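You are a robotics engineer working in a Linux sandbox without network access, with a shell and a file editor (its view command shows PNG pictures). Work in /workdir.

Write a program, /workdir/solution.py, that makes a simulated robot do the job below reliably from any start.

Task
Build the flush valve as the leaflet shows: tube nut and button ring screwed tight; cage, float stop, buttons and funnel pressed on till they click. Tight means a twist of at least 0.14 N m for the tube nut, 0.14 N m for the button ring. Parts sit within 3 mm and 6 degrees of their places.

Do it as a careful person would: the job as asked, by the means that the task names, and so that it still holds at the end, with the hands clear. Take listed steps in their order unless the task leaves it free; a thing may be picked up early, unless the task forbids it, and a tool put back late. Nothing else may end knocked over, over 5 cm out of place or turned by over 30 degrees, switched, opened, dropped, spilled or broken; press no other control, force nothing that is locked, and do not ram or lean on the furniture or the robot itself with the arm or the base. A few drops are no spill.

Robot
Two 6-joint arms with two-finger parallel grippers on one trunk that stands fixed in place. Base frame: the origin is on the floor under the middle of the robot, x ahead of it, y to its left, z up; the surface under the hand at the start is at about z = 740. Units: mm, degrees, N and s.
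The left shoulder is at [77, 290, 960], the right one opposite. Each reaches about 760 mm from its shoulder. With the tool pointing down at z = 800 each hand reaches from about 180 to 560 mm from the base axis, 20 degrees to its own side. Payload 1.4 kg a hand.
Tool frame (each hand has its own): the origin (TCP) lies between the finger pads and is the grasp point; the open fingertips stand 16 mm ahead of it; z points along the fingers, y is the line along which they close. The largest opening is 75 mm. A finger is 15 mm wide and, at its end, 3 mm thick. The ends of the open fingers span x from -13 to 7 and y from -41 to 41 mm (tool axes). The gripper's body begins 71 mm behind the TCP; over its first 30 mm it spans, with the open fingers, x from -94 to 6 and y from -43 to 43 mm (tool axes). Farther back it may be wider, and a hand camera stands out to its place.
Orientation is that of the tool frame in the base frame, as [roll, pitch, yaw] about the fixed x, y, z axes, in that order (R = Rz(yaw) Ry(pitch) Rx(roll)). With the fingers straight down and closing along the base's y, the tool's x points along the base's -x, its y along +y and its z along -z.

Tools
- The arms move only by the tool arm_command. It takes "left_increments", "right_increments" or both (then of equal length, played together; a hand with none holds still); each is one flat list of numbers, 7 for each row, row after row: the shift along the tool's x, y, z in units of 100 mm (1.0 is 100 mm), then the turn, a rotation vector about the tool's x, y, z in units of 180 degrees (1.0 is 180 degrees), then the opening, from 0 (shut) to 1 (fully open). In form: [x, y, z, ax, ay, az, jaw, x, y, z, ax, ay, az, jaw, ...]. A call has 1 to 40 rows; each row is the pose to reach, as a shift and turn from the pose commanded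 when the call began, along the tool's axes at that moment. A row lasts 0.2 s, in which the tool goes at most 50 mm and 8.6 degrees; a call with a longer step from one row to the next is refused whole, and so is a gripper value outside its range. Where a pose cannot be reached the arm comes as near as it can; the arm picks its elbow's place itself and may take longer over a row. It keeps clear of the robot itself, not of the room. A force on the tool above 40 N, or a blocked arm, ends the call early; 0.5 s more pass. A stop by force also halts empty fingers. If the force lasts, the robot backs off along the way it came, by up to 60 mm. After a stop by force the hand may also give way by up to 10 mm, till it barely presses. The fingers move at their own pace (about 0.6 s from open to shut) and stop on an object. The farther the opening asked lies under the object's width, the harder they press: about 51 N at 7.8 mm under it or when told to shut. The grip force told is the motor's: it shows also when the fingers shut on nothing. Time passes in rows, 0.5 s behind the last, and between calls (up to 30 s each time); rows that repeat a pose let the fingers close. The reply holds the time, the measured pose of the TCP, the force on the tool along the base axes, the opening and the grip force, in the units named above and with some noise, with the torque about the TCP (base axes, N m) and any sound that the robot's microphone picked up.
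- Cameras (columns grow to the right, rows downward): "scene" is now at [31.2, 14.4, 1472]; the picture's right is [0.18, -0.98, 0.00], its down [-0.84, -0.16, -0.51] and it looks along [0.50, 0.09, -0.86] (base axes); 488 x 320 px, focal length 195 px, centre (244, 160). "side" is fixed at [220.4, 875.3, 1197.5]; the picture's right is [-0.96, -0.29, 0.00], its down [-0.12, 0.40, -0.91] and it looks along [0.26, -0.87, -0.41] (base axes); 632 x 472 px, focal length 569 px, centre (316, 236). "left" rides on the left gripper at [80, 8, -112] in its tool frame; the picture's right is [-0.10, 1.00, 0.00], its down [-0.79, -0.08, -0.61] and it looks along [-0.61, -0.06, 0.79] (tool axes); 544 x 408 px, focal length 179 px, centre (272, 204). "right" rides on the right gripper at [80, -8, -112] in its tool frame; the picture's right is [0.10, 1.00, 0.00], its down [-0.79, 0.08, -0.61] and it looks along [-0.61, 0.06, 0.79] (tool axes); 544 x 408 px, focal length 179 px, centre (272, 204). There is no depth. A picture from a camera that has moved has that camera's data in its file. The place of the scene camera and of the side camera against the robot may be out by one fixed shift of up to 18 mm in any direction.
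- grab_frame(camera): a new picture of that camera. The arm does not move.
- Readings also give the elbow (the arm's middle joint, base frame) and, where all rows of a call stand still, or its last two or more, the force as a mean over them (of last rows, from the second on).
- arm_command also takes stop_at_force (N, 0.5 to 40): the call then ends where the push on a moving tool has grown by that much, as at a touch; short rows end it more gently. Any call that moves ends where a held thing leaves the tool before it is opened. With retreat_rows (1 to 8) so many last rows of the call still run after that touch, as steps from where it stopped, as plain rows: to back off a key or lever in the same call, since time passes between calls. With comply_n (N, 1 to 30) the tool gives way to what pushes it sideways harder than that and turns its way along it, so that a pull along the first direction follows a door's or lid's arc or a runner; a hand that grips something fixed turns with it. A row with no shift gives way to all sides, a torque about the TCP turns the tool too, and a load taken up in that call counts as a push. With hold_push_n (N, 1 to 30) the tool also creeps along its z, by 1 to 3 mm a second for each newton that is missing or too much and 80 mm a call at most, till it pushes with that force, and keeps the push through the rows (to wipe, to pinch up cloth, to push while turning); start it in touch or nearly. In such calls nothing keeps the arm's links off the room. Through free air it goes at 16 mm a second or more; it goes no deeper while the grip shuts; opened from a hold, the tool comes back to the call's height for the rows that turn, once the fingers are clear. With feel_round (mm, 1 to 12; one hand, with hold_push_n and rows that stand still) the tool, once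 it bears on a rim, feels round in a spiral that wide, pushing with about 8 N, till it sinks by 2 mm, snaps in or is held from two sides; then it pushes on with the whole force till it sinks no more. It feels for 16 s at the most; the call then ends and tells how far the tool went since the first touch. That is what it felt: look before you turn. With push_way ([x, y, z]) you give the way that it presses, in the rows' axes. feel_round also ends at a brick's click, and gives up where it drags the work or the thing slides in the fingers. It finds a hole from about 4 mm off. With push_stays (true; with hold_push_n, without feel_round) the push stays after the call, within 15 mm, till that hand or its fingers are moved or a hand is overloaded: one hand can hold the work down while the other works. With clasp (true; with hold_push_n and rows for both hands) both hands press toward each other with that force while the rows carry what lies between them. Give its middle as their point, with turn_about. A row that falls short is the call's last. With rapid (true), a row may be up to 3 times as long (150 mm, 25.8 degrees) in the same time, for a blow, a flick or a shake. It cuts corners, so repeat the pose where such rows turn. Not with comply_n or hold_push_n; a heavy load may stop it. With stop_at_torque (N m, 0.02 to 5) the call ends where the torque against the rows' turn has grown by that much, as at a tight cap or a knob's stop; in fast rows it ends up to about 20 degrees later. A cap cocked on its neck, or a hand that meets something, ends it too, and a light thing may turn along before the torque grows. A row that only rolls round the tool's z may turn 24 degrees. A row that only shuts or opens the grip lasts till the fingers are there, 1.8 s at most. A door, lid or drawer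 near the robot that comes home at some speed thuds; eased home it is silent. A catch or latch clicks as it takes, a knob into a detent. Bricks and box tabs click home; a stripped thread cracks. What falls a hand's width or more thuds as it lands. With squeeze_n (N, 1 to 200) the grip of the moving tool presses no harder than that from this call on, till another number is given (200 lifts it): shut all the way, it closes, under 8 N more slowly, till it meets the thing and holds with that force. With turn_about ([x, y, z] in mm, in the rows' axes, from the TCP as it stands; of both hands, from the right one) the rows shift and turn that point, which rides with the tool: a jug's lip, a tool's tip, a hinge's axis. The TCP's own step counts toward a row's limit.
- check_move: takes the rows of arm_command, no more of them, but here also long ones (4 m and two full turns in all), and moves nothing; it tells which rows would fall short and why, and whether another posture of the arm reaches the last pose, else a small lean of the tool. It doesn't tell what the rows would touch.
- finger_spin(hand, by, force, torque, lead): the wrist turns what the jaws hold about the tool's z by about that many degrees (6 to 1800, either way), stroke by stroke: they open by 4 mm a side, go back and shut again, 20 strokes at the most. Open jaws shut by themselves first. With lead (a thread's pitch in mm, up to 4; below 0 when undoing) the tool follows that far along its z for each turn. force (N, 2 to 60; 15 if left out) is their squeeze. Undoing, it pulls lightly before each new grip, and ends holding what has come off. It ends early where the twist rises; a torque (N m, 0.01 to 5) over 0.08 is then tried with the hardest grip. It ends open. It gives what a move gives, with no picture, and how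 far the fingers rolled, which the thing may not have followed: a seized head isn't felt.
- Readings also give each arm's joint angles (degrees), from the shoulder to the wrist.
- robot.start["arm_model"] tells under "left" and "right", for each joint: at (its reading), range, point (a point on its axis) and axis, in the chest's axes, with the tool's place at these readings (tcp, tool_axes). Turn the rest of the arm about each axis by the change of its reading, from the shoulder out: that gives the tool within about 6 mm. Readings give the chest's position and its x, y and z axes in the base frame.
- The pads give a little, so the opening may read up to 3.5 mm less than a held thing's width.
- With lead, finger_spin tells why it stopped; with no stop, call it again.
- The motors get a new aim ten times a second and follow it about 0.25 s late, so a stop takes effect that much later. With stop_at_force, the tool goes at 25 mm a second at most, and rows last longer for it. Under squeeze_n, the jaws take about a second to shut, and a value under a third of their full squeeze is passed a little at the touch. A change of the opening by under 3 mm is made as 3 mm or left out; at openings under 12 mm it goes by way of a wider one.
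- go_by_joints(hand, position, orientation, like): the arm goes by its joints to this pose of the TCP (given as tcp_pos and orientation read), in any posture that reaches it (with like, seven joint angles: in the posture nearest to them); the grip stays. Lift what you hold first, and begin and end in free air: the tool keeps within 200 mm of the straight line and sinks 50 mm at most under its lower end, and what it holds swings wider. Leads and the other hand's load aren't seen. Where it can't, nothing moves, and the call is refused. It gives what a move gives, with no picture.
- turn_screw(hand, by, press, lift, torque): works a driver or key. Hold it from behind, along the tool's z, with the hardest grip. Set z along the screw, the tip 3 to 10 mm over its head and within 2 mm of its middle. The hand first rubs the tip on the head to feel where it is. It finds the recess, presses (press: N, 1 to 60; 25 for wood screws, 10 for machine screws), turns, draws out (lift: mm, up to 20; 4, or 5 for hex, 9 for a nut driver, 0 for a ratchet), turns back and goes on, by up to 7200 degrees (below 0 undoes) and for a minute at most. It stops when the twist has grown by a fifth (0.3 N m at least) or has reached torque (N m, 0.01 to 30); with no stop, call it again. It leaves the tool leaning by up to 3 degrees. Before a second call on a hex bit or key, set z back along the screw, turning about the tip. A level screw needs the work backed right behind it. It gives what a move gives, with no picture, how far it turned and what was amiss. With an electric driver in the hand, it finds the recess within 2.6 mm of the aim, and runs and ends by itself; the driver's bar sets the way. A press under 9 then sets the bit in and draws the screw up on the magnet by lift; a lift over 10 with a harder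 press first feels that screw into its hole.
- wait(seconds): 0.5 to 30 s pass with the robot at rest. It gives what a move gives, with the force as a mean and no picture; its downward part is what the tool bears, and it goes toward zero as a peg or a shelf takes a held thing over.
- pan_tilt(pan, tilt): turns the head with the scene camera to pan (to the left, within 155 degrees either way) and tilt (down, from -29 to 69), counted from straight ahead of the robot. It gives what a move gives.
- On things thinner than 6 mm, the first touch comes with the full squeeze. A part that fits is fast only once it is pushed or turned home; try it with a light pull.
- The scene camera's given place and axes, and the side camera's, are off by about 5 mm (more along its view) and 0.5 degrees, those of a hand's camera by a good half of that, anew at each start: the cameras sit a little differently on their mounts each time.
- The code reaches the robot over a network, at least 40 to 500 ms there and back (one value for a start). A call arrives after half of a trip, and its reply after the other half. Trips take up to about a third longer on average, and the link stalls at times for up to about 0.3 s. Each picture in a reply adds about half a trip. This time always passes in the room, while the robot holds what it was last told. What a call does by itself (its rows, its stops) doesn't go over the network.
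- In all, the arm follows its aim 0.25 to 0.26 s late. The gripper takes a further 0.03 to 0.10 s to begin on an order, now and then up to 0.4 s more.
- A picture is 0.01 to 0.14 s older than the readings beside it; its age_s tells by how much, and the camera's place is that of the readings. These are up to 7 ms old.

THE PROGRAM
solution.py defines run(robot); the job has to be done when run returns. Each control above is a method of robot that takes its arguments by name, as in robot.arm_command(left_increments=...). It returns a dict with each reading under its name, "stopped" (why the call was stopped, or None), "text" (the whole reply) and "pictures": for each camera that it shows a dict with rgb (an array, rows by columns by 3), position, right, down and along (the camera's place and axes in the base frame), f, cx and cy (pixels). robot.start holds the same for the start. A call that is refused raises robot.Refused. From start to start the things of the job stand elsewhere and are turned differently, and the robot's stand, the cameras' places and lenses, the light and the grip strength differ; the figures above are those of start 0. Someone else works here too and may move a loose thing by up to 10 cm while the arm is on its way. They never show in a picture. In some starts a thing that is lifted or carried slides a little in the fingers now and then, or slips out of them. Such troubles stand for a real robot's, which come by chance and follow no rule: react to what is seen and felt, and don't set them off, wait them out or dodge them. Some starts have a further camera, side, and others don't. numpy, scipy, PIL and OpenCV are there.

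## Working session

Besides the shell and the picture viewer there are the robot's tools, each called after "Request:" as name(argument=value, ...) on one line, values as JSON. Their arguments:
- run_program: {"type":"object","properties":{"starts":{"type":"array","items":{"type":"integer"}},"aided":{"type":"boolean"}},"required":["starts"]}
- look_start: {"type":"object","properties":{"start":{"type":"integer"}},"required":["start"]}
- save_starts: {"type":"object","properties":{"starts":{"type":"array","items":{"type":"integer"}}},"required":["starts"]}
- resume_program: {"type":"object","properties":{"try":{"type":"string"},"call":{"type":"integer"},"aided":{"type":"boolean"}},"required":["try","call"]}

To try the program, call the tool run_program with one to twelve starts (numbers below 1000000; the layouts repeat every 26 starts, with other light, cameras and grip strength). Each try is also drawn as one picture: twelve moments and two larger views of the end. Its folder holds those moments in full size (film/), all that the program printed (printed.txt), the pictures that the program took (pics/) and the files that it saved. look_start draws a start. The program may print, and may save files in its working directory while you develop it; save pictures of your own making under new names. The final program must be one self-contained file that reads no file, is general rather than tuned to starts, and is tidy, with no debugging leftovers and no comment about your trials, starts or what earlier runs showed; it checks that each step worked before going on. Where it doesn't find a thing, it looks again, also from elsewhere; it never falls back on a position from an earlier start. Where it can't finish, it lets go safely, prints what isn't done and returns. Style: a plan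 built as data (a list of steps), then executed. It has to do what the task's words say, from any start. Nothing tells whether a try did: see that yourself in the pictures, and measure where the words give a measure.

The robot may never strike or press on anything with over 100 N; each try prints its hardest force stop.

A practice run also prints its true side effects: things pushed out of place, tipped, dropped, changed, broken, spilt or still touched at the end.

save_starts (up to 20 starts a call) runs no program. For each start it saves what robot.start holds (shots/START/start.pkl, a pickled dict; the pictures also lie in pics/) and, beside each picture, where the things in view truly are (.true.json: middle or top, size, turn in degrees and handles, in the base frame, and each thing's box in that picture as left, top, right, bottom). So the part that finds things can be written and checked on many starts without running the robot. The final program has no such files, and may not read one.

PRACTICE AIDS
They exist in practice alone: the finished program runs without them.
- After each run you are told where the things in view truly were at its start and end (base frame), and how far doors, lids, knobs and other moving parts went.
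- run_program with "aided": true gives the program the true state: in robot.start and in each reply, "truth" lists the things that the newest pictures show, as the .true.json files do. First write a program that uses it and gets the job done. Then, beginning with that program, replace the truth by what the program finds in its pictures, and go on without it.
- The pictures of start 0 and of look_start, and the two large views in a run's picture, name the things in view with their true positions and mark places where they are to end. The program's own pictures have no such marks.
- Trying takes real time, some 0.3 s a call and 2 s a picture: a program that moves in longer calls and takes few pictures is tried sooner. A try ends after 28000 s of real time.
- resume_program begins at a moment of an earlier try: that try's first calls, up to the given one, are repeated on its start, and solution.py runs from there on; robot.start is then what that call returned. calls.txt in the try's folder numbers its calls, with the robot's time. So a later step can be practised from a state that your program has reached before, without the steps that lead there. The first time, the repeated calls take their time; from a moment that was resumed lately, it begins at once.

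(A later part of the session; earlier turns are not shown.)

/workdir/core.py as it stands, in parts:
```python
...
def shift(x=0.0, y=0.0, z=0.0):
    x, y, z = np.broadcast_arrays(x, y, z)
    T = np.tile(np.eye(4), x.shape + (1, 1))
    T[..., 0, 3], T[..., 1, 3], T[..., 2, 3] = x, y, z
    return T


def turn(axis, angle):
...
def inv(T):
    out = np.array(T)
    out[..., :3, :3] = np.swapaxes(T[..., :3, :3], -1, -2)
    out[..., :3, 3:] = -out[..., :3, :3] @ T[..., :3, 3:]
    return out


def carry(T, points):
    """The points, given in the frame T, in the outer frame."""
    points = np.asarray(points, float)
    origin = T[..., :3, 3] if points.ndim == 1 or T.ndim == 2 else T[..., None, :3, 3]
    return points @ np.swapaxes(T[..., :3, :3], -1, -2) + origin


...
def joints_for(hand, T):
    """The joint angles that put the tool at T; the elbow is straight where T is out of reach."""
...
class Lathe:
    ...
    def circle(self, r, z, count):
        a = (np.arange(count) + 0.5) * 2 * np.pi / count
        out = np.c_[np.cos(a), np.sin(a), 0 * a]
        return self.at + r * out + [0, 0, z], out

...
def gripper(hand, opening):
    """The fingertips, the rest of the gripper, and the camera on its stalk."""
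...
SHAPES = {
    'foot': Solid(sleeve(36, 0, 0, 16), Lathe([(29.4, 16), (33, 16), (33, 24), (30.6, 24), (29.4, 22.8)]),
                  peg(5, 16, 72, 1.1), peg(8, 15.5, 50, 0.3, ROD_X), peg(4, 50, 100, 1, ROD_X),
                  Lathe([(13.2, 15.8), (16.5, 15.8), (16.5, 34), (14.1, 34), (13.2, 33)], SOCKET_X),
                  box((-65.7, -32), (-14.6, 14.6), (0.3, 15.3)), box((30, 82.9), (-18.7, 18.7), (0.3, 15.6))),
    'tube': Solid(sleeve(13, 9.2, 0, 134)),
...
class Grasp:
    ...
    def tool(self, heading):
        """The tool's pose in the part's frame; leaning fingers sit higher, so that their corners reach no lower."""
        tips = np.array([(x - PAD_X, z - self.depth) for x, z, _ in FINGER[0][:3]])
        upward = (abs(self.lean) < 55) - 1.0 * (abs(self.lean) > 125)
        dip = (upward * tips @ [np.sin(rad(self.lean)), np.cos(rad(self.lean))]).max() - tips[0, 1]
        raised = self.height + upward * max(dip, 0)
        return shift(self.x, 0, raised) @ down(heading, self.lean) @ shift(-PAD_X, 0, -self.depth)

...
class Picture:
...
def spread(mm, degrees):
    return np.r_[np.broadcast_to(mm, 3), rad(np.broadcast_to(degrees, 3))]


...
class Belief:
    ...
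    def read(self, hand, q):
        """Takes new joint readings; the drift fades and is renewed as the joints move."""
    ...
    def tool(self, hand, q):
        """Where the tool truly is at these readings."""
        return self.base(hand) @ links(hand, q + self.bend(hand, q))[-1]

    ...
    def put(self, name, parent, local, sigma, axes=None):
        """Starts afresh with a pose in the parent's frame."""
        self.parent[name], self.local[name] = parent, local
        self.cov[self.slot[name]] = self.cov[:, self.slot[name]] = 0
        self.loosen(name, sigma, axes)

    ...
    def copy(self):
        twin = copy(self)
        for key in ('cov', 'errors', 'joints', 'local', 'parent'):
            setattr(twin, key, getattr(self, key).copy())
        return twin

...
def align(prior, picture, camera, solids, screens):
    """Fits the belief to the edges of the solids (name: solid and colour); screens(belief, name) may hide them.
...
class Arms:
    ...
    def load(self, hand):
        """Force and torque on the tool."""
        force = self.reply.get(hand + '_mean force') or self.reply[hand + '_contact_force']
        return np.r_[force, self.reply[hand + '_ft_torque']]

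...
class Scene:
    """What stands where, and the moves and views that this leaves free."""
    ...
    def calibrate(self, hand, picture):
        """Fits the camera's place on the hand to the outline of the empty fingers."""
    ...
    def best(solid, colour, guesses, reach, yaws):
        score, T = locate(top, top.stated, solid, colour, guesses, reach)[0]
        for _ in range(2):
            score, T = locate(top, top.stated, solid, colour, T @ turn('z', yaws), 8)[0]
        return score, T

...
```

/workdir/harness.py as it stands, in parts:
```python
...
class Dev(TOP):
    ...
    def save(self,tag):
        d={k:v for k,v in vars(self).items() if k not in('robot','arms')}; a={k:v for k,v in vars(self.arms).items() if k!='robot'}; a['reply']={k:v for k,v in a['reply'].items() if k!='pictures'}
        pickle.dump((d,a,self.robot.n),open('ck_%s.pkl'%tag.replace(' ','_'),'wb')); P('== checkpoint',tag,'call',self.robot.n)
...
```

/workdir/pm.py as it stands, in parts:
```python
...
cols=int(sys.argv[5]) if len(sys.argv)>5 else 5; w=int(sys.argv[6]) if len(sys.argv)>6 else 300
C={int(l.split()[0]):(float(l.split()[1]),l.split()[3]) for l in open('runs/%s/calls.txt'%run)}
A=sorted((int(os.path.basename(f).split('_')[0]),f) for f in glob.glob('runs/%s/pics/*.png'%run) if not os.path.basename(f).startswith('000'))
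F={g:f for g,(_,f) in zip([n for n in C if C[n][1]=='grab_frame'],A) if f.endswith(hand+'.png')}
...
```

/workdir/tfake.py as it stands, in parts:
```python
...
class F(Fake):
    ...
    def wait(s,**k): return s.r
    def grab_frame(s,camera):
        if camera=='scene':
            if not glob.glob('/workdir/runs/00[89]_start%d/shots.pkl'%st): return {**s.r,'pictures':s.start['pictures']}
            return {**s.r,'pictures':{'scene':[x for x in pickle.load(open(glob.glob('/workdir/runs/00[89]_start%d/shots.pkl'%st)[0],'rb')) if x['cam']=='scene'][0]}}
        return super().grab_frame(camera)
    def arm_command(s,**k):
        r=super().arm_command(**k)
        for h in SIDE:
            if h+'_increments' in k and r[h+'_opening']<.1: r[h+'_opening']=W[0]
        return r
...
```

```bash
cd /workdir && cat src/j_build.py
```

```text
# ---------------------------------------------------------------- building

@dataclass(frozen=True)
class Fit:
    """A part, the part on which it sits, and its seat (x, z) there.

    stops are the heights over the seat at which it meets something, each with the play that it has there.
    """
    part: str
    base: str
    seat: tuple
    stops: tuple
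    finish: str = 'rest'

    @property
    def clear(self):
        """The height over the seat at which the part is free of everything."""
        return self.stops[0][0] + 10 * (self.part == 'nut')

    @property
    def needs(self):
        """How far the hand has to rise over the seat, and how hard it has to push there."""
        return dict(rise=self.clear + 15, push=PUSHES[-1] * (self.finish == 'click'))


SHOVED = 'foot', spread([4, 4, 0.1], [0.3, 0.3, 5])
PUSHES = 8, 15, 20, 24, 28, 31, 34
SPIRAL = np.array([0.6 * np.sqrt(k) * turn('z', 137.5 * k)[:2, 0] for k in (0, *range(14))])
SCREW_STEP, PITCH, FIRM_PUSH = 3, 2.0, 28
STIFF, TIGHT = 0.1, 0.2       # N m; the second leaves the 0.14 asked for after the arm's own friction


def tight(twists):
    """Whether the twists of successive small steps show a tight thread: a hard stop, or a long run over the mark."""
    return sum(twists[-1:]) > 2 * TIGHT or sum(twists[-4:]) / 4 > TIGHT * (1.4 if len(twists) < 14 else 1)


class Builder(Handler):
    """Puts parts together."""

    def __init__(self, robot):
        super().__init__(robot)
        self.fast = set()       # the parts that have clicked or are tight
        self.mishaps = Trouble, robot.Refused, LookupError, ValueError      # the last two: a search that comes up empty

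    def seat(self, fit, height=0.0):
        T = self.belief[fit.base] @ shift(fit.seat[0], 0, fit.seat[1] + height)
        if fit.part == 'cover':
            T = T @ turn('z', bearing(carry(inv(T) @ self.belief['tube'], [0, 0, 130])))
        return T

    def aim(self, fit, height):
        """Where to take the held part; once it is on the tube, which has play in its socket, it stands that upright."""
        T = self.seat(fit, height)
        if fit.base == 'tube' and self.height(fit) < fit.stops[0][0] - 3:
            return shift(*self.belief['tube'][:3, 3]) @ shift(z=fit.seat[1] + height) @ turn('z', bearing(T[:2, 0]))
        return T

    def offset(self, fit):
        """The part's pose seen from its seat."""
        return inv(self.seat(fit)) @ self.belief[fit.part]

    def height(self, fit):
        return self.offset(fit)[2, 3]

    def stray(self, fit, aside=(0, 0)):
        """How far the part's mouth, or the cover's eye, is from where it has to pass, or from that far aside of it."""
        points = np.array([[0, 0, 0]] + [[SOCKET_X, 0, 8]] * (fit.part == 'cover'))
        return norm((carry(self.offset(fit), points) - points)[:, :2] - aside, axis=1).max()

    def goal(self, fit):
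        """The merits of the grasps for putting the part on; one that has to click is held nearly from above."""
        unfit = [[-np.inf if not g.mounts else -(g.lean / 20) ** 4 * (fit.finish == 'click')]
                 for g in grasps(fit.part)[0]]
        return {hand: merit + unfit for hand, merit in self.merits(fit.part, self.seat(fit), 4, **fit.needs).items()}

    def watch(self, hand, fit, spin):
        """Puts the other hand's camera where it sees the joint from the side, across this hand's own view.

        Returns the hands that watch.
        """
        viewer, belief = OTHER[hand], self.belief
        point = self.seat(fit, fit.stops[-1][0] + 4)[:3, 3]
        poses = self.tool_for(fit.part, self.seat(fit, np.array([fit.stops[-1][0] + 4, -2, fit.needs['rise']])) @ spin)
        q = list(belief.reach(hand, poses))
        q += [self.arms.pushing(hand, q[1], [0, 0, 12], fit.needs['push'])] * (fit.finish == 'click')
        arm = [solid for joints in q for solid in self.arm_solids(hand, joints)]
        own = unit((carry(poses[0], belief.local[hand + ' camera'][:3, 3]) - point)[:2])
        below = ['foot'] + [name for name in self.parts() if norm(belief[name][:2, 3] - point[:2]) < 15]

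        def merit(towards):
            across = abs(unit(towards[:, :2]) @ [own[1], -own[0]])
            return 1.5 * across.clip(0, 0.8) - 1.5 * (abs(towards[:, 2] - 0.3) - 0.12).clip(0)

        if self.go_and_see(viewer, point, merit, distances=(130, 170, 220, 290), but=below, arm=arm):
            return [viewer]
        self.park(viewer)
        return []

    def jostle(self, fit, grasp):
        """Allows for what a touch between the parts may have done."""
        self.belief.loosen('foot', spread([0.7, 0.7, 0.02], [0.05, 0.05, 0.7]))
        self.belief.loosen(fit.part, spread([0.3, 0.05, 0.3], [0.3, 1, 0.2]), grasp.pads)
        self.sway(fit, 1.2)

    def sway(self, fit, degrees):
        """Allows for the tube's leaning in its socket, and for the cover, whose eye goes round it, turning along."""
        if {'tube', 'cover'} & {fit.part, fit.base} and self.belief.parent.get('tube') == 'foot':
            self.belief.loosen('tube', spread(0.03, [degrees, degrees, 0]))
            if self.belief.parent.get('cover') == 'cage':
                self.belief.loosen('cover', spread(0.03, [0, 0, 1.7 * degrees]))

    def hover(self, hand, fit):
        """Brings the held part over its seat, wherever the valve stands by now; returns its turn and who watches."""
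        for _ in range(3):
            seat = self.seat(fit)
            spin = self.spin_for(hand, seat, **fit.needs)
            self.carry_to(hand, self.seat(fit, fit.needs['rise']) @ spin)
            viewers = self.watch(hand, fit, spin)
            self.check_held(hand)
            if not any(self.sees(viewer, 'foot') for viewer in (*viewers, hand)):
                self.relocate()
            elif norm((self.seat(fit) - seat)[:3, 3]) < 12:
                return spin, viewers
        raise Trouble('the %s does not get over its seat' % fit.part)

    def bring_on(self, hand, fit):
        """Lowers the held part past each of its stops.

        Where it bears on one, it tries again in a spiral round there, allowing for how the hand drifts as it sinks;
        a part that is going to be pressed anyway is first nudged towards the middle.
        """
        arms = self.arms
        spin, viewers = self.hover(hand, fit)

        def move_to(height, aside, **options):
            if not arms.line(hand, self.tool_for(fit.part, self.aim(fit, height) @ shift(*aside) @ spin), **options):
                if not viewers:
                    raise Trouble('the %s hand falls short of the seat' % hand)
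                self.park(viewers.pop())
            if arms.loaded[hand]:
                self.jostle(fit, self.held[hand][1])
            self.check_held(hand, viewers, [SHOVED])

        def sinks_to(height, aside, lag):
            move_to(height, aside, mm=2.5, hold=2, touch=True)
            return self.height(fit) < height + lag

        arms.heard = ''
        for height, play in fit.stops:
            if not all(sinks_to(level, (0, 0), 5) for level in np.arange(height + 17, self.height(fit) - 8, 13)[::-1]):
                raise Trouble('the %s sticks on its way down' % fit.part)
            lag, drift = 9.5 if fit.finish == 'screw' and height == fit.stops[-1][0] else 4.5, np.zeros(2)
            for aside in play * SPIRAL:
                for _ in range(3):
                    move_to(height + 3.5, aside - drift, mm=8)
                    if self.stray(fit, aside - drift) < 0.6 * play:
                        break
                if sinks_to(height - 7.5, aside - drift, lag):
                    if height < 20 or sinks_to(height - 15, (0, 0), lag):
                        break
                    continue
                miss = self.offset(fit)[:2, 3]
                drift = (drift + 0.6 * (miss - aside)).clip(-2, 2)
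                if fit.finish == 'click' and norm(miss) < play and sinks_to(height - 12, -miss, lag + 4.5):
                    break
            else:
                raise Trouble('the %s does not go on' % fit.part)
        return viewers

    def lower(self, hand, fit):
        """Slides the held part down to its seat in stages, as long as it follows."""
        spin = turn('z', bearing(self.offset(fit)[:2, 0]))
        for height in np.arange(-2, max(self.height(fit) - 2, 0), 13)[::-1]:
            self.arms.line(hand, self.tool_for(fit.part, self.aim(fit, height) @ spin), mm=5, touch=True)
            if self.height(fit) > height + 7:
                break
        if fit.base == 'tube':
            self.sway(fit, 3)
            self.belief.pin('tube', lambda T: T[:2, 2], [0.01, 0.01])
        self.jostle(fit, self.held[hand][1])

    def press(self, hand, fit, viewers):
        """Presses the held part home, harder and harder till it clicks."""
        arms = self.arms
        q, point, force = arms.commanded(hand), self.belief.local[fit.part][:3, 3], 0
        arms.grip(hand, 0, HARDEST_GRIP)
        for push in PUSHES:
            if 'snap' in arms.heard or not arms.bear(hand, q, point, np.linspace(force, push, 3)[1:], may_stop=True):
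                break
            force = push
        if force:
            arms.bear(hand, arms.joints(hand), point, np.linspace(force, 0, 5)[1:] * arms.loaded[hand], hold=1)
        self.jostle(fit, self.held[hand][1])
        if 'snap' not in arms.heard:
            self.check_held(hand, viewers, [SHOVED])
            raise Trouble('the %s has not clicked' % fit.part)
        self.fast.add(fit.part)
        print('The %s has clicked.' % fit.part)

    def look_on_base(self, fit, viewers, heights):
        """Looks at which of these heights over its seat a part is; tells whether the pictures allow any of them."""
        belief, pictures = self.belief, [(self.shoot(viewer), viewer) for viewer in viewers]
        before, spin, outcomes = belief.copy(), turn('z', bearing(belief.local[fit.part][:2, 0])), []
        for height in heights:
            belief.become(before.copy())
            belief.put(fit.part, fit.base, shift(fit.seat[0], 0, fit.seat[1] + height) @ spin, spread([0.4, 0.4, 1], 1))
            ratings = [self.study(*picture, SHOVED, (fit.part, spread([0.5, 0.5, 5], 3))) for picture in pictures]
            shares = [rating[fit.part][1] for rating in ratings if fit.part in rating]
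            outcomes.append((max(shares, default=0) + 0.1 * (height == heights[0]), belief.copy()))
        share, best = max(outcomes, key=lambda outcome: outcome[0])
        belief.become(best)
        return share > FAIR + 0.09

    def check_on_base(self, fit, viewers, heights):
        """Makes sure, from other sides if need be, that a part is on its base."""
        for count in range(4):
            if count or not viewers:
                viewers = {self.overlook(self.seat(fit, 10)[:3, 3], 35, [fit.part, fit.base])} - {None}
            if self.look_on_base(fit, viewers, heights):
                return
        self.dropped(fit.part)
        raise Trouble('the %s is not on its base' % fit.part)

    def leave(self, hand, fit, viewers=()):
        """Lets go of a part that is on its base, and looks whether it stays there or slides down."""
        height = max(self.height(fit), 0)
        likely = 0 if fit.finish == 'rest' or fit.part in self.fast else min(height, fit.stops[-1][0])
        heights = [likely, height] if height > likely + 4 else [likely]
        self.belief.attach(fit.part, fit.base)
        self.let_go(hand, rise=25)
        if fit.part in self.fast:
            self.look_on_base(fit, (hand, *viewers), heights)
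        else:
            self.check_on_base(fit, (hand, *viewers), heights)

    def regrip(self, fit):
        """Takes a part that is on its base from above; returns the hand."""
        merits = self.merits(fit.part, self.level(fit.part), 4, strict=False, rise=25, push=fit.needs['push'])
        steep = np.array([[-(g.lean / 15) ** 2] for g in grasps(fit.part)[0]])
        hand = max(SIDE, key=lambda h: (merits[h] + steep).max())
        merit, k, heading = pairing(fit.part, merits[hand], steep)
        if not np.isfinite(merit):
            raise Trouble('the %s cannot be gripped in its place' % fit.part)
        grasp = grasps(fit.part)[0][k]
        self.park(OTHER[hand])
        self.seize(hand, fit.part, grasp, HEADINGS[heading], HARDEST_GRIP, spare=4)
        self.take(hand, fit.part, grasp)
        return hand

    def stroke(self, fit):
        """The hand, the grasp and the headings, clockwise, of the longest turn on the part where it is."""
        T, every, options = shift(*self.belief[fit.part][:3, 3]), grasps(fit.part)[0], []
        for hand, merit in self.merits(fit.part, T, rise=12, push=FIRM_PUSH * (fit.part != 'nut')).items():
            for k in np.flatnonzero((np.isfinite(merit).sum(1) > 1) & (not self.busy(hand))):
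                q = self.belief.reach(hand, T @ every[k].tool(HEADINGS))
                for first in range(len(HEADINGS)):
                    worth, i = 0, first
                    while merit[k, i] > -6 and abs(q[i] - q[min(i + 1, first)]).max() < 40 and first - i < 11:
                        worth, i = worth + 1 / (1 - 0.4 * min(merit[k, i], 0)), i - 1
                    if first - i > 2:
                        options.append((worth, hand, every[k],
                                        HEADINGS[first] - np.arange(0, 15 * (first - i - 1) + 1, SCREW_STEP)))
        if not options:
            raise Trouble('there is no room to turn the %s' % fit.part)
        return max(options, key=lambda option: option[0])[1:]

    def hold_foot(self, hand, poses):
        """Grips the foot by its rod, clear of the other hand at these poses."""
        arm = [solid for q in self.belief.reach(OTHER[hand], poses) for solid in self.arm_solids(OTHER[hand], q, 60)]
        holds = [Grasp(lean, 42, 16, 4, x=ROD_X) for lean in range(-60, 61, 5)]
        merit = self.ease_of(hand, self.belief['foot'] @ np.array([g.tool(HEADINGS) for g in holds]), self.standing(),
                             holds[0].opening(6), rise=70, arm=arm)
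        for k, heading in zip(*np.unravel_index(best_first(merit)[:1], merit.shape)):
            self.seize(hand, 'foot', holds[k], HEADINGS[heading], HARDEST_GRIP)

    def twist(self, hand, fit, headings):
        """Turns the gripped part through the headings till it stiffens, then on in small steps till it is tight.

        If no hand holds the foot, a push keeps it still.  Returns the headings that were passed.
        """
        arms, grasp = self.arms, self.held[hand][1]
        point, (push, firm) = grasp.pads[:3, 3], (6, 6) if self.busy(OTHER[hand]) else (18, FIRM_PUSH)
        path = self.belief.reach(hand, self.grasp_pose(fit.part, grasp, headings))
        q, last, twists = arms.lead(hand, path), len(path) - 1, []
        arms.bear(hand, q[0], point, np.linspace(0, push, 4)[1:], hold=0)
        if not arms.bear(hand, q[last % 2::2], point, push, stop_at_torque=STIFF, may_stop=True):
            last, push = norm(path - arms.joints(hand), axis=1).argmin(), firm
            q = path - path[last] + arms.joints(hand)
            arms.bear(hand, q[last], point, np.linspace(0, push, 5)[1:], hold=0)
            for last in range(len(q))[last + 1:last + 15]:
                arms.bear(hand, q[last], point, push, hold=1)
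                twists.append(arms.load(hand)[5])
                if tight(twists):
                    break
        elif arms.load(hand)[5] > TIGHT:
            twists = [arms.steady_load(hand, 4)[5]] * 4
        if tight(twists):
            self.fast.add(fit.part)
            print('The %s is tight at %.2f N m.' % (fit.part, max(twists)))
        arms.bear(hand, arms.joints(hand), point, np.linspace(push, 0, 5)[1:], hold=0)
        return headings[:last + 1]

    def screw(self, fit):
        """Turns the part stroke by stroke till it is tight; a light grip on the nut slips before its thread strips."""
        arms, belief, planned, turned = self.arms, self.belief, None, 0
        squeeze = 30 if fit.part == 'nut' else HARDEST_GRIP
        while turned < 1450 and fit.part not in self.fast:
            if planned is None or (abs(log(inv(planned) @ belief['foot'])) > spread(8, 10)).any():
                hand, grasp, headings = self.stroke(fit)
                poses = self.grasp_pose(fit.part, grasp, headings[::5])
                if fit.part == 'nut' and not self.busy(OTHER[hand]):
                    self.hold_foot(OTHER[hand], np.r_[poses, lifted(poses[:1], 60)])
                self.park(OTHER[hand])
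                self.seize(hand, fit.part, grasp, headings[0], squeeze)
                planned = belief['foot']
            else:
                arms.jaw[hand] = grasp.opening(6)
                arms.follow(hand, lifted(self.grasp_pose(fit.part, grasp, passed[::-1]), 12), mm=20)
                self.confirm(hand, fit.part)
                self.close_on(hand, fit.part, grasp, headings[0], squeeze)
            passed = self.twist(hand, fit, headings)
            self.let_go(hand, 12)
            turned += np.ptp(passed) + SCREW_STEP
            belief.local[fit.part] = (shift(z=-min(PITCH * np.ptp(passed) / 360, self.height(fit)))
                                      @ belief.local[fit.part])
            belief.loosen('foot', spread([2, 2, 0.02], [0.05, 0.05, 3]))
            belief.loosen(fit.part, spread([0.1, 0.1, 0.3], 0.3))
            self.sway(fit, 2.5 if fit.part in self.fast else 0.6)
            seen = self.sees(hand, fit.part)
        if self.busy(OTHER[hand]):
            self.let_go(OTHER[hand])
            seen = self.sees(OTHER[hand], 'foot')
        if not seen:
            self.lose('foot')
        if fit.part not in self.fast:
            raise Trouble('the %s is not tight' % fit.part)

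    def askew(self, fit):
        """Whether the part has been pressed on a tube that leans."""
        return fit.base == 'tube' and fit.finish == 'click' and tilt(self.belief['tube']) > 1.2

    def mount(self, fit):
        """Puts a part on and makes it fast, going on from where an earlier attempt has left it."""
        belief, hand, viewers = self.belief, None, []
        if belief.parent[fit.part] != fit.base:
            hand, _ = self.fetch(fit.part, lambda: [(None, self.goal(fit))])
            viewers = self.bring_on(hand, fit)
        elif fit.part not in self.fast or self.askew(fit):
            self.check_on_base(fit, (), [self.height(fit)])
            hand = self.regrip(fit) if fit.finish != 'screw' else None
        if hand:
            if fit.finish == 'rest' or fit.finish == 'click' and fit.base == 'tube':
                self.lower(hand, fit)
            if fit.finish == 'click' and fit.part not in self.fast:
                self.press(hand, fit, viewers)
            self.leave(hand, fit, viewers)
        if fit.finish == 'screw' and fit.part not in self.fast:
            self.screw(fit)
        if fit.finish == 'rest' and self.height(fit) > 2.5:
            raise Trouble('the %s sits too high' % fit.part)
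        if self.askew(fit):
            raise Trouble('the tube leans')
        belief.pin(fit.part, lambda T: T[2, 3:] - fit.seat[1], [0.3])

    def prepare(self):
        """Stands the foot where both hands can work on it, with room round it."""
        if self.site is None:
            self.site = self.choose_site()
        for name in self.crowding(self.site):
            self.clear_away(name)
        if (abs(log(inv(self.site) @ self.belief['foot'])) > spread(15, 12)).any():
            self.move('foot', [self.site])

    def free_hands(self, fit=None):
        """Gets rid of what the hands hold: a part that is on its base stays there, another goes back on the table."""
        arms, belief = self.arms, self.belief
        for hand, (name, grasp) in list(self.held.items()):
            self.clamp(hand)
            gone = not self.holds(hand)
            lined_up = fit and fit.part == name and self.stray(fit) < grasp.width / 2
            if belief.parent[name] != hand:
                self.let_go(hand)
                if gone:
                    self.lose(self.bottom(name))
            elif lined_up and (gone or self.height(fit) < fit.stops[0][0] - 3):
                self.leave(hand, fit)
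            elif gone:
                self.dropped(name)
                self.let_go(hand)
            else:
                arms.line(hand, shift(z=20) @ belief[hand], mm=10)
                self.put_aside(hand)

    def attempt(self, action, *fit):
        """Tries a step till it works, and tells if it did; each time it empties the hands and looks for lost parts."""
        for count in range(7):
            self.whim = min(count / 3, 1)
            try:
                if self.table is not None:
                    self.furnish()
                self.free_hands(*fit)
                if count > 1:
                    for hand in SIDE:
                        self.park(hand)
                if self.table is not None:
                    self.search(*(f.part for f in fit))
                action(*fit)
                return True
            except self.mishaps as trouble:
                print('Trouble:', trouble)
        return False

    def withdraw(self, fit=None):
        """Empties the hands and takes them clear of the work."""
        for hand in SIDE:
            for action in (lambda: self.free_hands(fit), lambda: self.park(hand)):
                with suppress(*self.mishaps):
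                    action()


PLAN = [
    Fit('tube', 'foot', (SOCKET_X, 16), ((18, 1.1),)),
    Fit('nut', 'tube', (0, 8), ((116, 1.2), (7, 1)), 'screw'),
    Fit('seal', 'foot', (0, 16), ((56, 1.4),)),
    Fit('piston', 'foot', (0, 30), ((42, 1.4),)),
    Fit('ring float', 'piston', (0, 4), ((64, 2),)),
    Fit('cage', 'foot', (0, 16), ((82, 4), (8, 1.5)), 'click'),
    Fit('side float', 'foot', (ROD_X, 50), ((50, 1.4),)),
    Fit('float stop', 'foot', (ROD_X, 90), ((10, 1.6),), 'click'),
    Fit('cover', 'cage', (0, 92), ((34, 1.4), (8, 2))),
    Fit('button ring', 'cover', (0, 14), ((8, 0.8),), 'screw'),
    Fit('small button', 'cover', (GREEN_X, 22), ((9, 1.5),), 'click'),
    Fit('large button', 'cover', (BLUE_X, 22), ((9, 1.5),), 'click'),
    Fit('funnel', 'tube', (0, 124), ((10, 1),), 'click'),
]


def run(robot):
    builder, undone, fit = Builder(robot), list(PLAN), None
    if builder.attempt(builder.survey) and builder.attempt(builder.prepare):
        for fit in PLAN:
            if builder.attempt(builder.mount, fit):
                undone.remove(fit)
            elif builder.belief.parent.get(fit.part) != fit.base:
                break
    builder.withdraw(fit)
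    print('Not done: ' + ', '.join(fit.part for fit in undone) if undone else 'The valve is built.')
```

Request:
save_starts(starts=[104,108,109])

```text
shots/104: start.pkl, pics/000_scene.true.json, pics/000_right.true.json, pics/000_left.true.json, pics/000_side.true.json
shots/108: start.pkl, pics/000_scene.true.json, pics/000_right.true.json, pics/000_left.true.json, pics/000_side.true.json
shots/109: start.pkl, pics/000_scene.true.json, pics/000_right.true.json, pics/000_left.true.json, pics/000_side.true.json
```

```bash
cd /workdir && sed -n 1,60p src/d_picture.py; cat runs/034_start109/pics/000_left.json; ls runs/034_start109/pics | sed -n 10,14p; awk '$2>860 && $2<900' runs/034_start104/calls.txt | head -0; grep -n "^76[0-9] " runs/034_start104/calls.txt; grep -n "^6[56][0-9] " runs/034_start108/calls.txt
```

```text
# ---------------------------------------------------------------- pictures

HUES = {'red': (2, 12, 0.5), 'orange': (23, 11, 0.66), 'yellow': (48, 13, 0.62), 'green': (125, 40, 0.35),
        'blue': (220, 25, 0.5)}
VIVID = 'red', 'orange', 'yellow', 'green'       # these show in any light
WOOD = np.array([1.0, 0.83, 0.58])


def ramp(x, zero, one):
    return np.clip((x - zero) / (one - zero), 0, 1)


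@dataclass
class Edges:
    """The visible edges of a solid: points in its own frame, pixels, outward normals and lengths in the picture."""
    points: np.ndarray
    pixels: np.ndarray
    normals: np.ndarray
    length: np.ndarray
    outline: np.ndarray
    seen: float

    @property
    def size(self):
        return np.ptp(self.pixels, axis=0).max()

    @property
    def weight(self):
        return self.length * np.where(self.outline, 1, 0.5)


class Picture:
    def __init__(self, shot):
        self.focal, self.centre = shot['f'], np.array([shot['cx'], shot['cy']]) - 0.5
        self.rgb = shot['rgb'].astype(np.float32)
        self.extent = np.array(self.rgb.shape[1::-1])
        axes = Rotation.from_matrix(np.array([shot['right'], shot['down'], shot['along']]).T)
        self.stated = pose(axes.as_matrix(), shot['position'])
        self.tints = {}

    def project(self, X):
        return X[..., :2] / X[..., 2:].clip(1) * self.focal + self.centre

    def on_level(self, camera, pixels, z):
        """Where the rays through the pixels come down to the height z."""
        flat = (np.asarray(pixels) - self.centre) / self.focal
        ray = flat @ camera[:3, :2].T + camera[:3, 2]
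        return camera[:3, 3] + ray * (z - camera[2, 3]) / ray[..., 2:].clip(None, -0.01)

    def inside(self, pixels, border=3):
        return ((pixels > border) & (pixels < self.extent - 1 - border)).all(-1)

    @staticmethod
    def sample(image, pixels, how=cv2.INTER_LINEAR):
        grid = pixels.astype(np.float32).reshape(len(pixels), -1, 2)
        values = cv2.remap(image, grid, None, how, borderMode=cv2.BORDER_REPLICATE)
        return values.reshape(pixels.shape[:-1] + image.shape[2:])

{"position": [220.2, 152.5, 1134.3], "right": [0.0995, 0.995, -0.0103], "down": [0.7871, -0.0723, 0.6127], "along": [0.6088, -0.0691, -0.7903], "f": 179.2, "cx": 272.0, "cy": 204.0, "age_s": 0.046}005_scene.png
007_left.json
007_left.png
010_left.json
010_left.png
760:760 904.1 s grab_frame
761:761 905.6 s arm_command
762:762 907.3 s arm_command
763:763 907.4 s grab_frame
764:764 907.5 s grab_frame
765:765 909.5 s arm_command
766:766 912.5 s arm_command
767:767 913.3 s arm_command
768:768 914.5 s arm_command
769:769 915.7 s arm_command
650:650 945.2 s arm_command
651:651 945.4 s grab_frame
652:652 945.9 s grab_frame
653:653 948.4 s arm_command
654:654 949.4 s arm_command
655:655 956.1 s arm_command
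656:656 956.3 s grab_frame
657:657 956.7 s grab_frame
658:658 958.5 s arm_command
659:659 960.1 s arm_command
660:660 960.4 s grab_frame
661:661 960.7 s grab_frame
662:662 962.6 s arm_command
663:663 964.1 s arm_command
664:664 964.4 s grab_frame
665:665 964.7 s grab_frame
666:666 968.2 s arm_command
667:667 969.2 s arm_command
668:668 970.6 s arm_command
669:669 972.0 s arm_command
```

```bash
cd /workdir && cat > t52.py <<'E'
"""t52.py RUN start hand callOpen call...: pose of the cage in the tool frame from the hand's pictures"""
import sys,glob,json,os,pickle
from core import *
from PIL import Image
run,start,hand=sys.argv[1:4]; calls=[int(a) for a in sys.argv[4:]]
C={int(l.split()[0]):(float(l.split()[1]),l.split()[3]) for l in open('runs/%s/calls.txt'%run)}
A=sorted((int(os.path.basename(f).split('_')[0]),f) for f in glob.glob('runs/%s/pics/*.png'%run) if not os.path.basename(f).startswith('000'))
F={g:f for g,(_,f) in zip([n for n in C if C[n][1]=='grab_frame'],A)}
def pic(n):
    j=json.load(open(F[n][:-3]+'json')); j['rgb']=np.array(Image.open(F[n]).convert('RGB')); return Picture(j)
class R: start=pickle.load(open('shots/%s/start.pkl'%start,'rb')); Refused=KeyError
S=Scene(R())
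print('calib',S.calibrate(hand,Picture(R.start['pictures'][hand])))
base=S.belief.copy()
out=[]
for n in calls:
    p=pic(n); best=None
    T=p.stated@inv(S.mounts[hand])
    for lean in range(-90,91,15):
      for g in ((82,57.8,4),(45,57.8,10)):
       for flip in (0,180):
        b=base.copy(); b.read(hand,joints_for(hand,T))
        G=Grasp(lean,*g); loc=inv(G.tool(np.array([0.0]))[0])
        if flip: loc=loc@shift(z=50)@turn('y',180)@shift(z=-50)
        b.put('cage',hand,loc,spread([8,1,8],[2,8,2]))
        try: b2,r=align(b,p,hand+' camera',{'cage':(SHAPES['cage'],'white')},lambda bb,nm:[(s,bb[hand]) for s in gripper(hand,58)[:2]])
        except Exception as e: continue
        if 'cage' in r and (best is None or r['cage'][1]>best[0]): best=r['cage'][1],b2,r['cage'][0]
    s,b,e=best; L=b.local['cage']; tips=carry(inv(L),np.array([[7,0,16],[-3,0,16],[-12,0,8],[7,0,0.]]))
    print(n,F[n][-14:],'share %.2f'%s,'axis in tool',L[:3,2].round(2),'origin',L[:3,3].round(1),'tool z',T[:3,2].round(2),'tcp',T[:3,3].round(0))
    print('   finger corners in cage frame (x,z):',tips[:,[0,2]].round(1).tolist())
    im=np.ascontiguousarray(cv2.resize(p.rgb.astype(np.uint8),None,fx=2,fy=2))
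    for x,y in e.pixels: cv2.circle(im,(int(2*x+1),int(2*y+1)),1,(255,0,0),-1)
    out.append(im[100:700,250:850][::-1,::-1])
Image.fromarray(np.hstack(out)).save('v/b%s.png'%start)
E
python3 t52.py 034_start109 109 left 631 635; ls runs/034_start104/pics | tail -3; python3 - <<'E'
import glob,os
for run,ns in (('034_start104',(760,764)),('034_start108',(661,665))):
    C={int(l.split()[0]):(float(l.split()[1]),l.split()[3]) for l in open('/workdir/runs/%s/calls.txt'%run)}
    A=sorted((int(os.path.basename(f).split('_')[0]),f) for f in glob.glob('/workdir/runs/%s/pics/*.png'%run) if not os.path.basename(f).startswith('000'))
    F={g:f for g,(_,f) in zip([n for n in C if C[n][1]=='grab_frame'],A)}
    print([F[n] for n in ns])
E
```

```text
calib True
631 s/675_left.png share 0.54 axis in tool [ 0.71  0.   -0.7 ] origin [-30.4   0.1  42.2] tool z [ 0.29 -0.65 -0.7 ] tcp [631. 290. 779.]
   finger corners in cage frame (x,z): [[-7.6, 45.0], [-0.6, 37.9], [11.4, 37.1], [3.8, 56.2]]
635 s/679_left.png share 0.53 axis in tool [ 0.71  0.   -0.7 ] origin [-30.3   0.   42.3] tool z [ 0.28 -0.65 -0.7 ] tcp [629. 291. 803.]
   finger corners in cage frame (x,z): [[-7.6, 45.0], [-0.5, 37.9], [11.5, 37.1], [3.8, 56.3]]
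998_left.png
999_right.json
999_right.png
['/workdir/runs/034_start104/pics/810_left.png', '/workdir/runs/034_start104/pics/814_left.png']
['/workdir/runs/034_start108/pics/713_left.png', '/workdir/runs/034_start108/pics/717_left.png']
```

```bash
cd /workdir && python3 t52.py 034_start104 104 left 760 764;  python3 t52.py 034_start108 108 left 661 665; python3 -c "
from PIL import Image
import numpy as np
Image.fromarray(np.vstack([np.array(Image.open('v/b%s.png'%s)) for s in (109,104,108)])).resize((900,1350)).save('v/a.png')"
```

```text
calib True
760 s/810_left.png share 0.29 axis in tool [0.71 0.   0.71] origin [-35.7   0.  -27.2] tool z [ 0.06  0.14 -0.99] tcp [527. 283. 828.]
   finger corners in cage frame (x,z): [[-0.4, 60.8], [-7.4, 53.7], [-8.1, 41.7], [11.0, 49.5]]
764 s/814_left.png share 0.73 axis in tool [ 0.98  0.   -0.17] origin [-51.    0.8  19.6] tool z [ 0.09  0.11 -0.99] tcp [532. 278. 778.]
   finger corners in cage frame (x,z): [[-6.6, 57.8], [-4.8, 47.9], [4.6, 40.4], [9.2, 60.5]]
calib True
661 s/713_left.png share 0.80 axis in tool [-0.18 -0.   -0.98] origin [16.2 -1.  83.8] tool z [ 0.04 -0.18 -0.98] tcp [403. 304. 823.]
   finger corners in cage frame (x,z): [[-3.4, 68.3], [6.4, 70.2], [13.8, 79.7], [-6.3, 84.1]]
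665 s/717_left.png share 0.73 axis in tool [-0.18 -0.   -0.98] origin [15.9 -0.1 81.2] tool z [ 0.04 -0.17 -0.98] tcp [403. 303. 855.]
   finger corners in cage frame (x,z): [[-3.2, 65.7], [6.7, 67.5], [14.1, 77.0], [-6.1, 81.4]]
```

View /workdir/v/a.png

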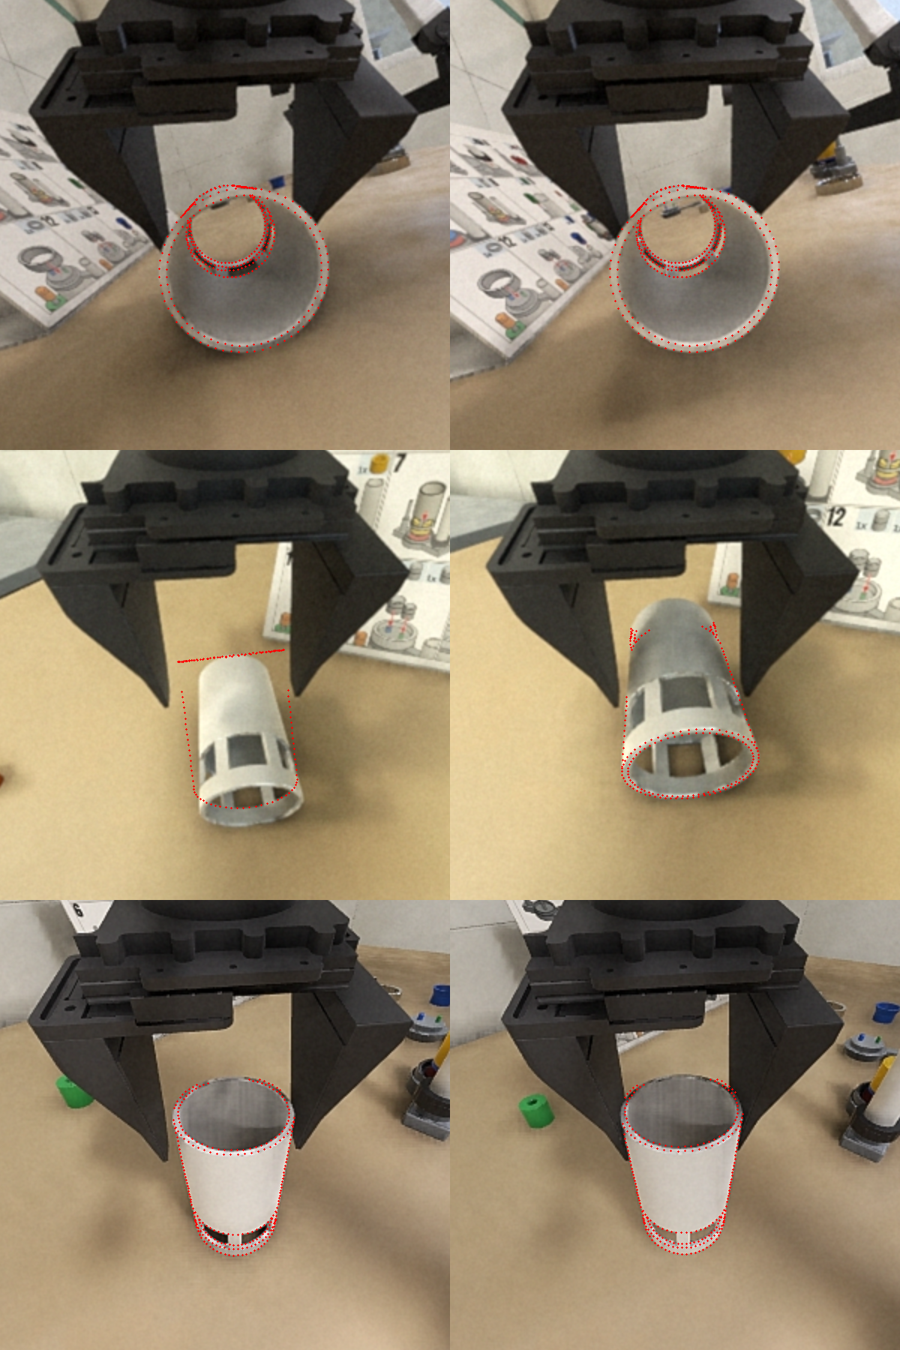

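```bash
cd /workdir && cat > exp_grip.py <<'E'
import numpy as np
SQ=35
def show(tag,r):
    print(tag,r.get('time_s'),'open',r.get('left_opening'),'grip',r.get('left_gripper_force'),'F',r.get('left_contact_force'),'tcp',r.get('left_tcp_pos'),r['stopped'],[l for l in r['text'].splitlines() if l.startswith('heard')])
def cage(robot):
    r=robot.grab_frame(camera='left')
    print('   ',[t for t in r.get('truth',[]) if 'cage' in str(t)])
def run(robot):
    show('wait',robot.wait(seconds=0.5)); cage(robot)
    show('grip',robot.arm_command(left_increments=[0,0,0,0,0,0,0],squeeze_n=SQ)); cage(robot)
    for k in range(4):
        show('lift',robot.arm_command(left_increments=[0,0,-.075,0,0,0,0, 0,0,-.225,0,0,0,0, 0,0,-.3,0,0,0,0, 0,0,-.3,0,0,0,0])); cage(robot)
E
cp exp_grip.py solution.py
```

```text
(no output)
```

Request:
resume_program(try="034_start104", call=764, aided=true)

```text
start 104: the program ran to its end; ended at 918 s after 12 calls; force stops 0; side effects: valve cage is still touched; picture: runs/036_start104/film.png
truly, at the start (base frame, mm): valve foot middle [476.0, 56.0, 790.0], turned 112.0 degrees; valve seal middle [358.0, 65.0, 747.0], turned -155.0 degrees; valve piston middle [435.0, 307.0, 774.0], turned -91.0 degrees; ring float middle [594.0, -76.0, 755.0], turned -170.0 degrees; overflow tube middle [491.0, -247.0, 807.0], turned -72.0 degrees; side float middle [372.0, 205.0, 754.0], turned 9.0 degrees; valve cover middle [617.0, -345.0, 755.0], turned -175.0 degrees; tube nut middle [546.0, -171.0, 747.0], turned 103.0 degrees; valve cage middle [533.0, 282.0, 768.0], turned 119.0 degrees; float stop middle [439.0, 440.0, 748.0], turned 47.0 degrees; button ring middle [401.0, -280.0, 747.0], turned 12.0 degrees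; large flush button middle [604.0, 68.0, 749.0], turned -151.0 degrees; small flush button middle [379.0, -187.0, 747.0], turned -9.0 degrees; overflow funnel middle [730.0, -237.0, 753.0], turned -49.0 degrees
truly, at the end (base frame, mm): valve foot middle [381.0, 52.0, 790.0], turned 85.0 degrees; valve seal middle [380.0, 43.0, 763.0], turned -142.0 degrees; valve piston middle [380.0, 42.0, 804.0], turned 163.0 degrees; ring float middle [380.0, 42.0, 789.0], turned -69.0 degrees; overflow tube middle [386.0, 107.0, 823.0], turned -77.0 degrees; side float middle [372.0, 205.0, 754.0], turned 9.0 degrees; valve cover middle [617.0, -345.0, 755.0], turned -175.0 degrees; tube nut middle [386.0, 106.0, 772.0], turned 152.0 degrees; valve cage middle [519.0, 268.0, 853.0], turned 119.0 degrees; float stop middle [439.0, 440.0, 748.0], turned 47.0 degrees; button ring middle [401.0, -280.0, 747.0], turned 12.0 degrees; large flush button middle [604.0, 68.0, 749.0], turned -151.0 degrees; small flush button middle [379.0, -187.0, 747.0], turned -9.0 degrees; overflow funnel middle [730.0, -237.0, 753.0], turned -49.0 degrees; leaflet middle [787.0, 111.0, 873.0], turned -87.0 degrees
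wait 908.7 open 69.8 grip 0.1 F [-1.1, 0.2, 0.3] tcp [531.4, 278.1, 777.7] None []
    [{'name': 'valve cage', 'centre': [533.0, 282.0, 768.0], 'size': [57.0, 57.0, 100.0], 'yaw': 119.0, 'tilt': 90, 'foot_top_z': [740.0, 797.0]}]
grip 910.6 open 56.5 grip 30.1 F [-2.0, 0.1, 0.9] tcp [530.8, 277.7, 776.6] None []
    [{'name': 'valve cage', 'centre': [534.0, 281.0, 769.0], 'size': [57.0, 57.0, 100.0], 'yaw': 119.0, 'tilt': 90, 'foot_top_z': [740.0, 797.0]}]
lift 912.6 open 47.5 grip 30.6 F [-8.6, 1.2, -0.5] tcp [526.3, 276.0, 798.6] None []
    [{'name': 'valve cage', 'centre': [526.0, 279.0, 768.0], 'size': [57.0, 57.0, 100.0], 'yaw': 119.0, 'tilt': 90, 'foot_top_z': [740.0, 797.0]}]
lift 914.2 open 47.5 grip 30.3 F [0.1, 1.0, -1.2] tcp [523.3, 272.1, 825.2] None []
    [{'name': 'valve cage', 'centre': [522.0, 274.0, 794.0], 'size': [57.0, 57.0, 100.0], 'yaw': 119.0, 'tilt': 90, 'foot_top_z': [766.0, 823.0]}]
lift 915.8 open 47.5 grip 30.1 F [0.7, 0.4, -0.6] tcp [521.5, 269.3, 854.4] None []
    [{'name': 'valve cage', 'centre': [520.0, 271.0, 824.0], 'size': [57.0, 57.0, 100.0], 'yaw': 119.0, 'tilt': 90, 'foot_top_z': [795.0, 852.0]}]
lift 917.3 open 47.5 grip 30.7 F [0.7, 0.6, -0.3] tcp [520.3, 267.1, 884.1] None []
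    [{'name': 'valve cage', 'centre': [519.0, 268.0, 853.0], 'size': [57.0, 57.0, 100.0], 'yaw': 119.0, 'tilt': 90, 'foot_top_z': [824.0, 882.0]}]
```

```bash
cd /workdir && cp core.py solution.py
```

```text
(no output)
```

```bash
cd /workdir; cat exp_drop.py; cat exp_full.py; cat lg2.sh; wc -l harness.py
```

```text
import sys; sys.path.insert(0,'/workdir')
from harness import *
import harness
def run(robot):
    S=begin(robot); LIMIT.update(troubles=24,time=4200); n=number()
    VICTIMS.update(name for k,name in enumerate(SHAPES) if (k+n)%2==0)
    try:
        if S.attempt(S.survey): S.save('survey'); rest(S,0,True)
    except Exception: S.save('fail'); P(traceback.format_exc()); print(traceback.format_exc()[-200:])
import sys; sys.path.insert(0,'/workdir')
from harness import *
def run(robot):
    S=begin(robot)
    try:
        if S.attempt(S.survey): S.save('survey'); rest(S,0,True)
    except Exception: S.save('fail'); P(traceback.format_exc()); print(traceback.format_exc()[-200:])
#!/bin/bash
# lg2.sh run t0 t1 [keep-regex for ratings] : compact log by sim time
awk -v a=$2 -v b=$3 '$1>=a && $1<=b' runs/$1/log.txt | python3 -c "
import sys,re
keep=re.compile('${4:-foot}')
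out=[]
for l in sys.stdin:
    l=re.sub(r' +',' ',l.strip()); t,_,l=l.partition(' ')
    if re.match(r'[<>] (fetch|next_move [a-z ]+\(\(|travel|close_on|bring_on|hover|pick|free_hands|search|attempt|mount .*\(|leave|watch .*T)',l): continue
    if l.startswith('look'):
        w=l.split(); out.append('  L'+w[1]+w[2]+' '+' '.join(x for x in w[3:-2] if keep.match(x))); continue
    if ' moved ' in l:
        l=re.sub(r'\| foot.*|^.* moved|in hand.*','',l); out[-1]+=' mv'+re.sub(r'(\.\d)\d+',r'\1',l).replace('[ ','[').replace(' ]',']').replace('seat ',''); continue
    l=re.sub(r' arm | rows ',' ',l); l=re.sub(r' cpu.*|(left|right) hand out of reach.*',lambda m:' OOR' if 'reach' in m[0] else '',l); l=re.sub(r'M \S+ \S+ (\S+)',r'M\1',l); l=re.sub(r'stopped in row (\d+).*',r'STOP\1',l).replace('squeeze_n','sq').replace(\"'\",'')
    out.append(l[:130])
print('\n'.join(out))
"
159 harness.py
```

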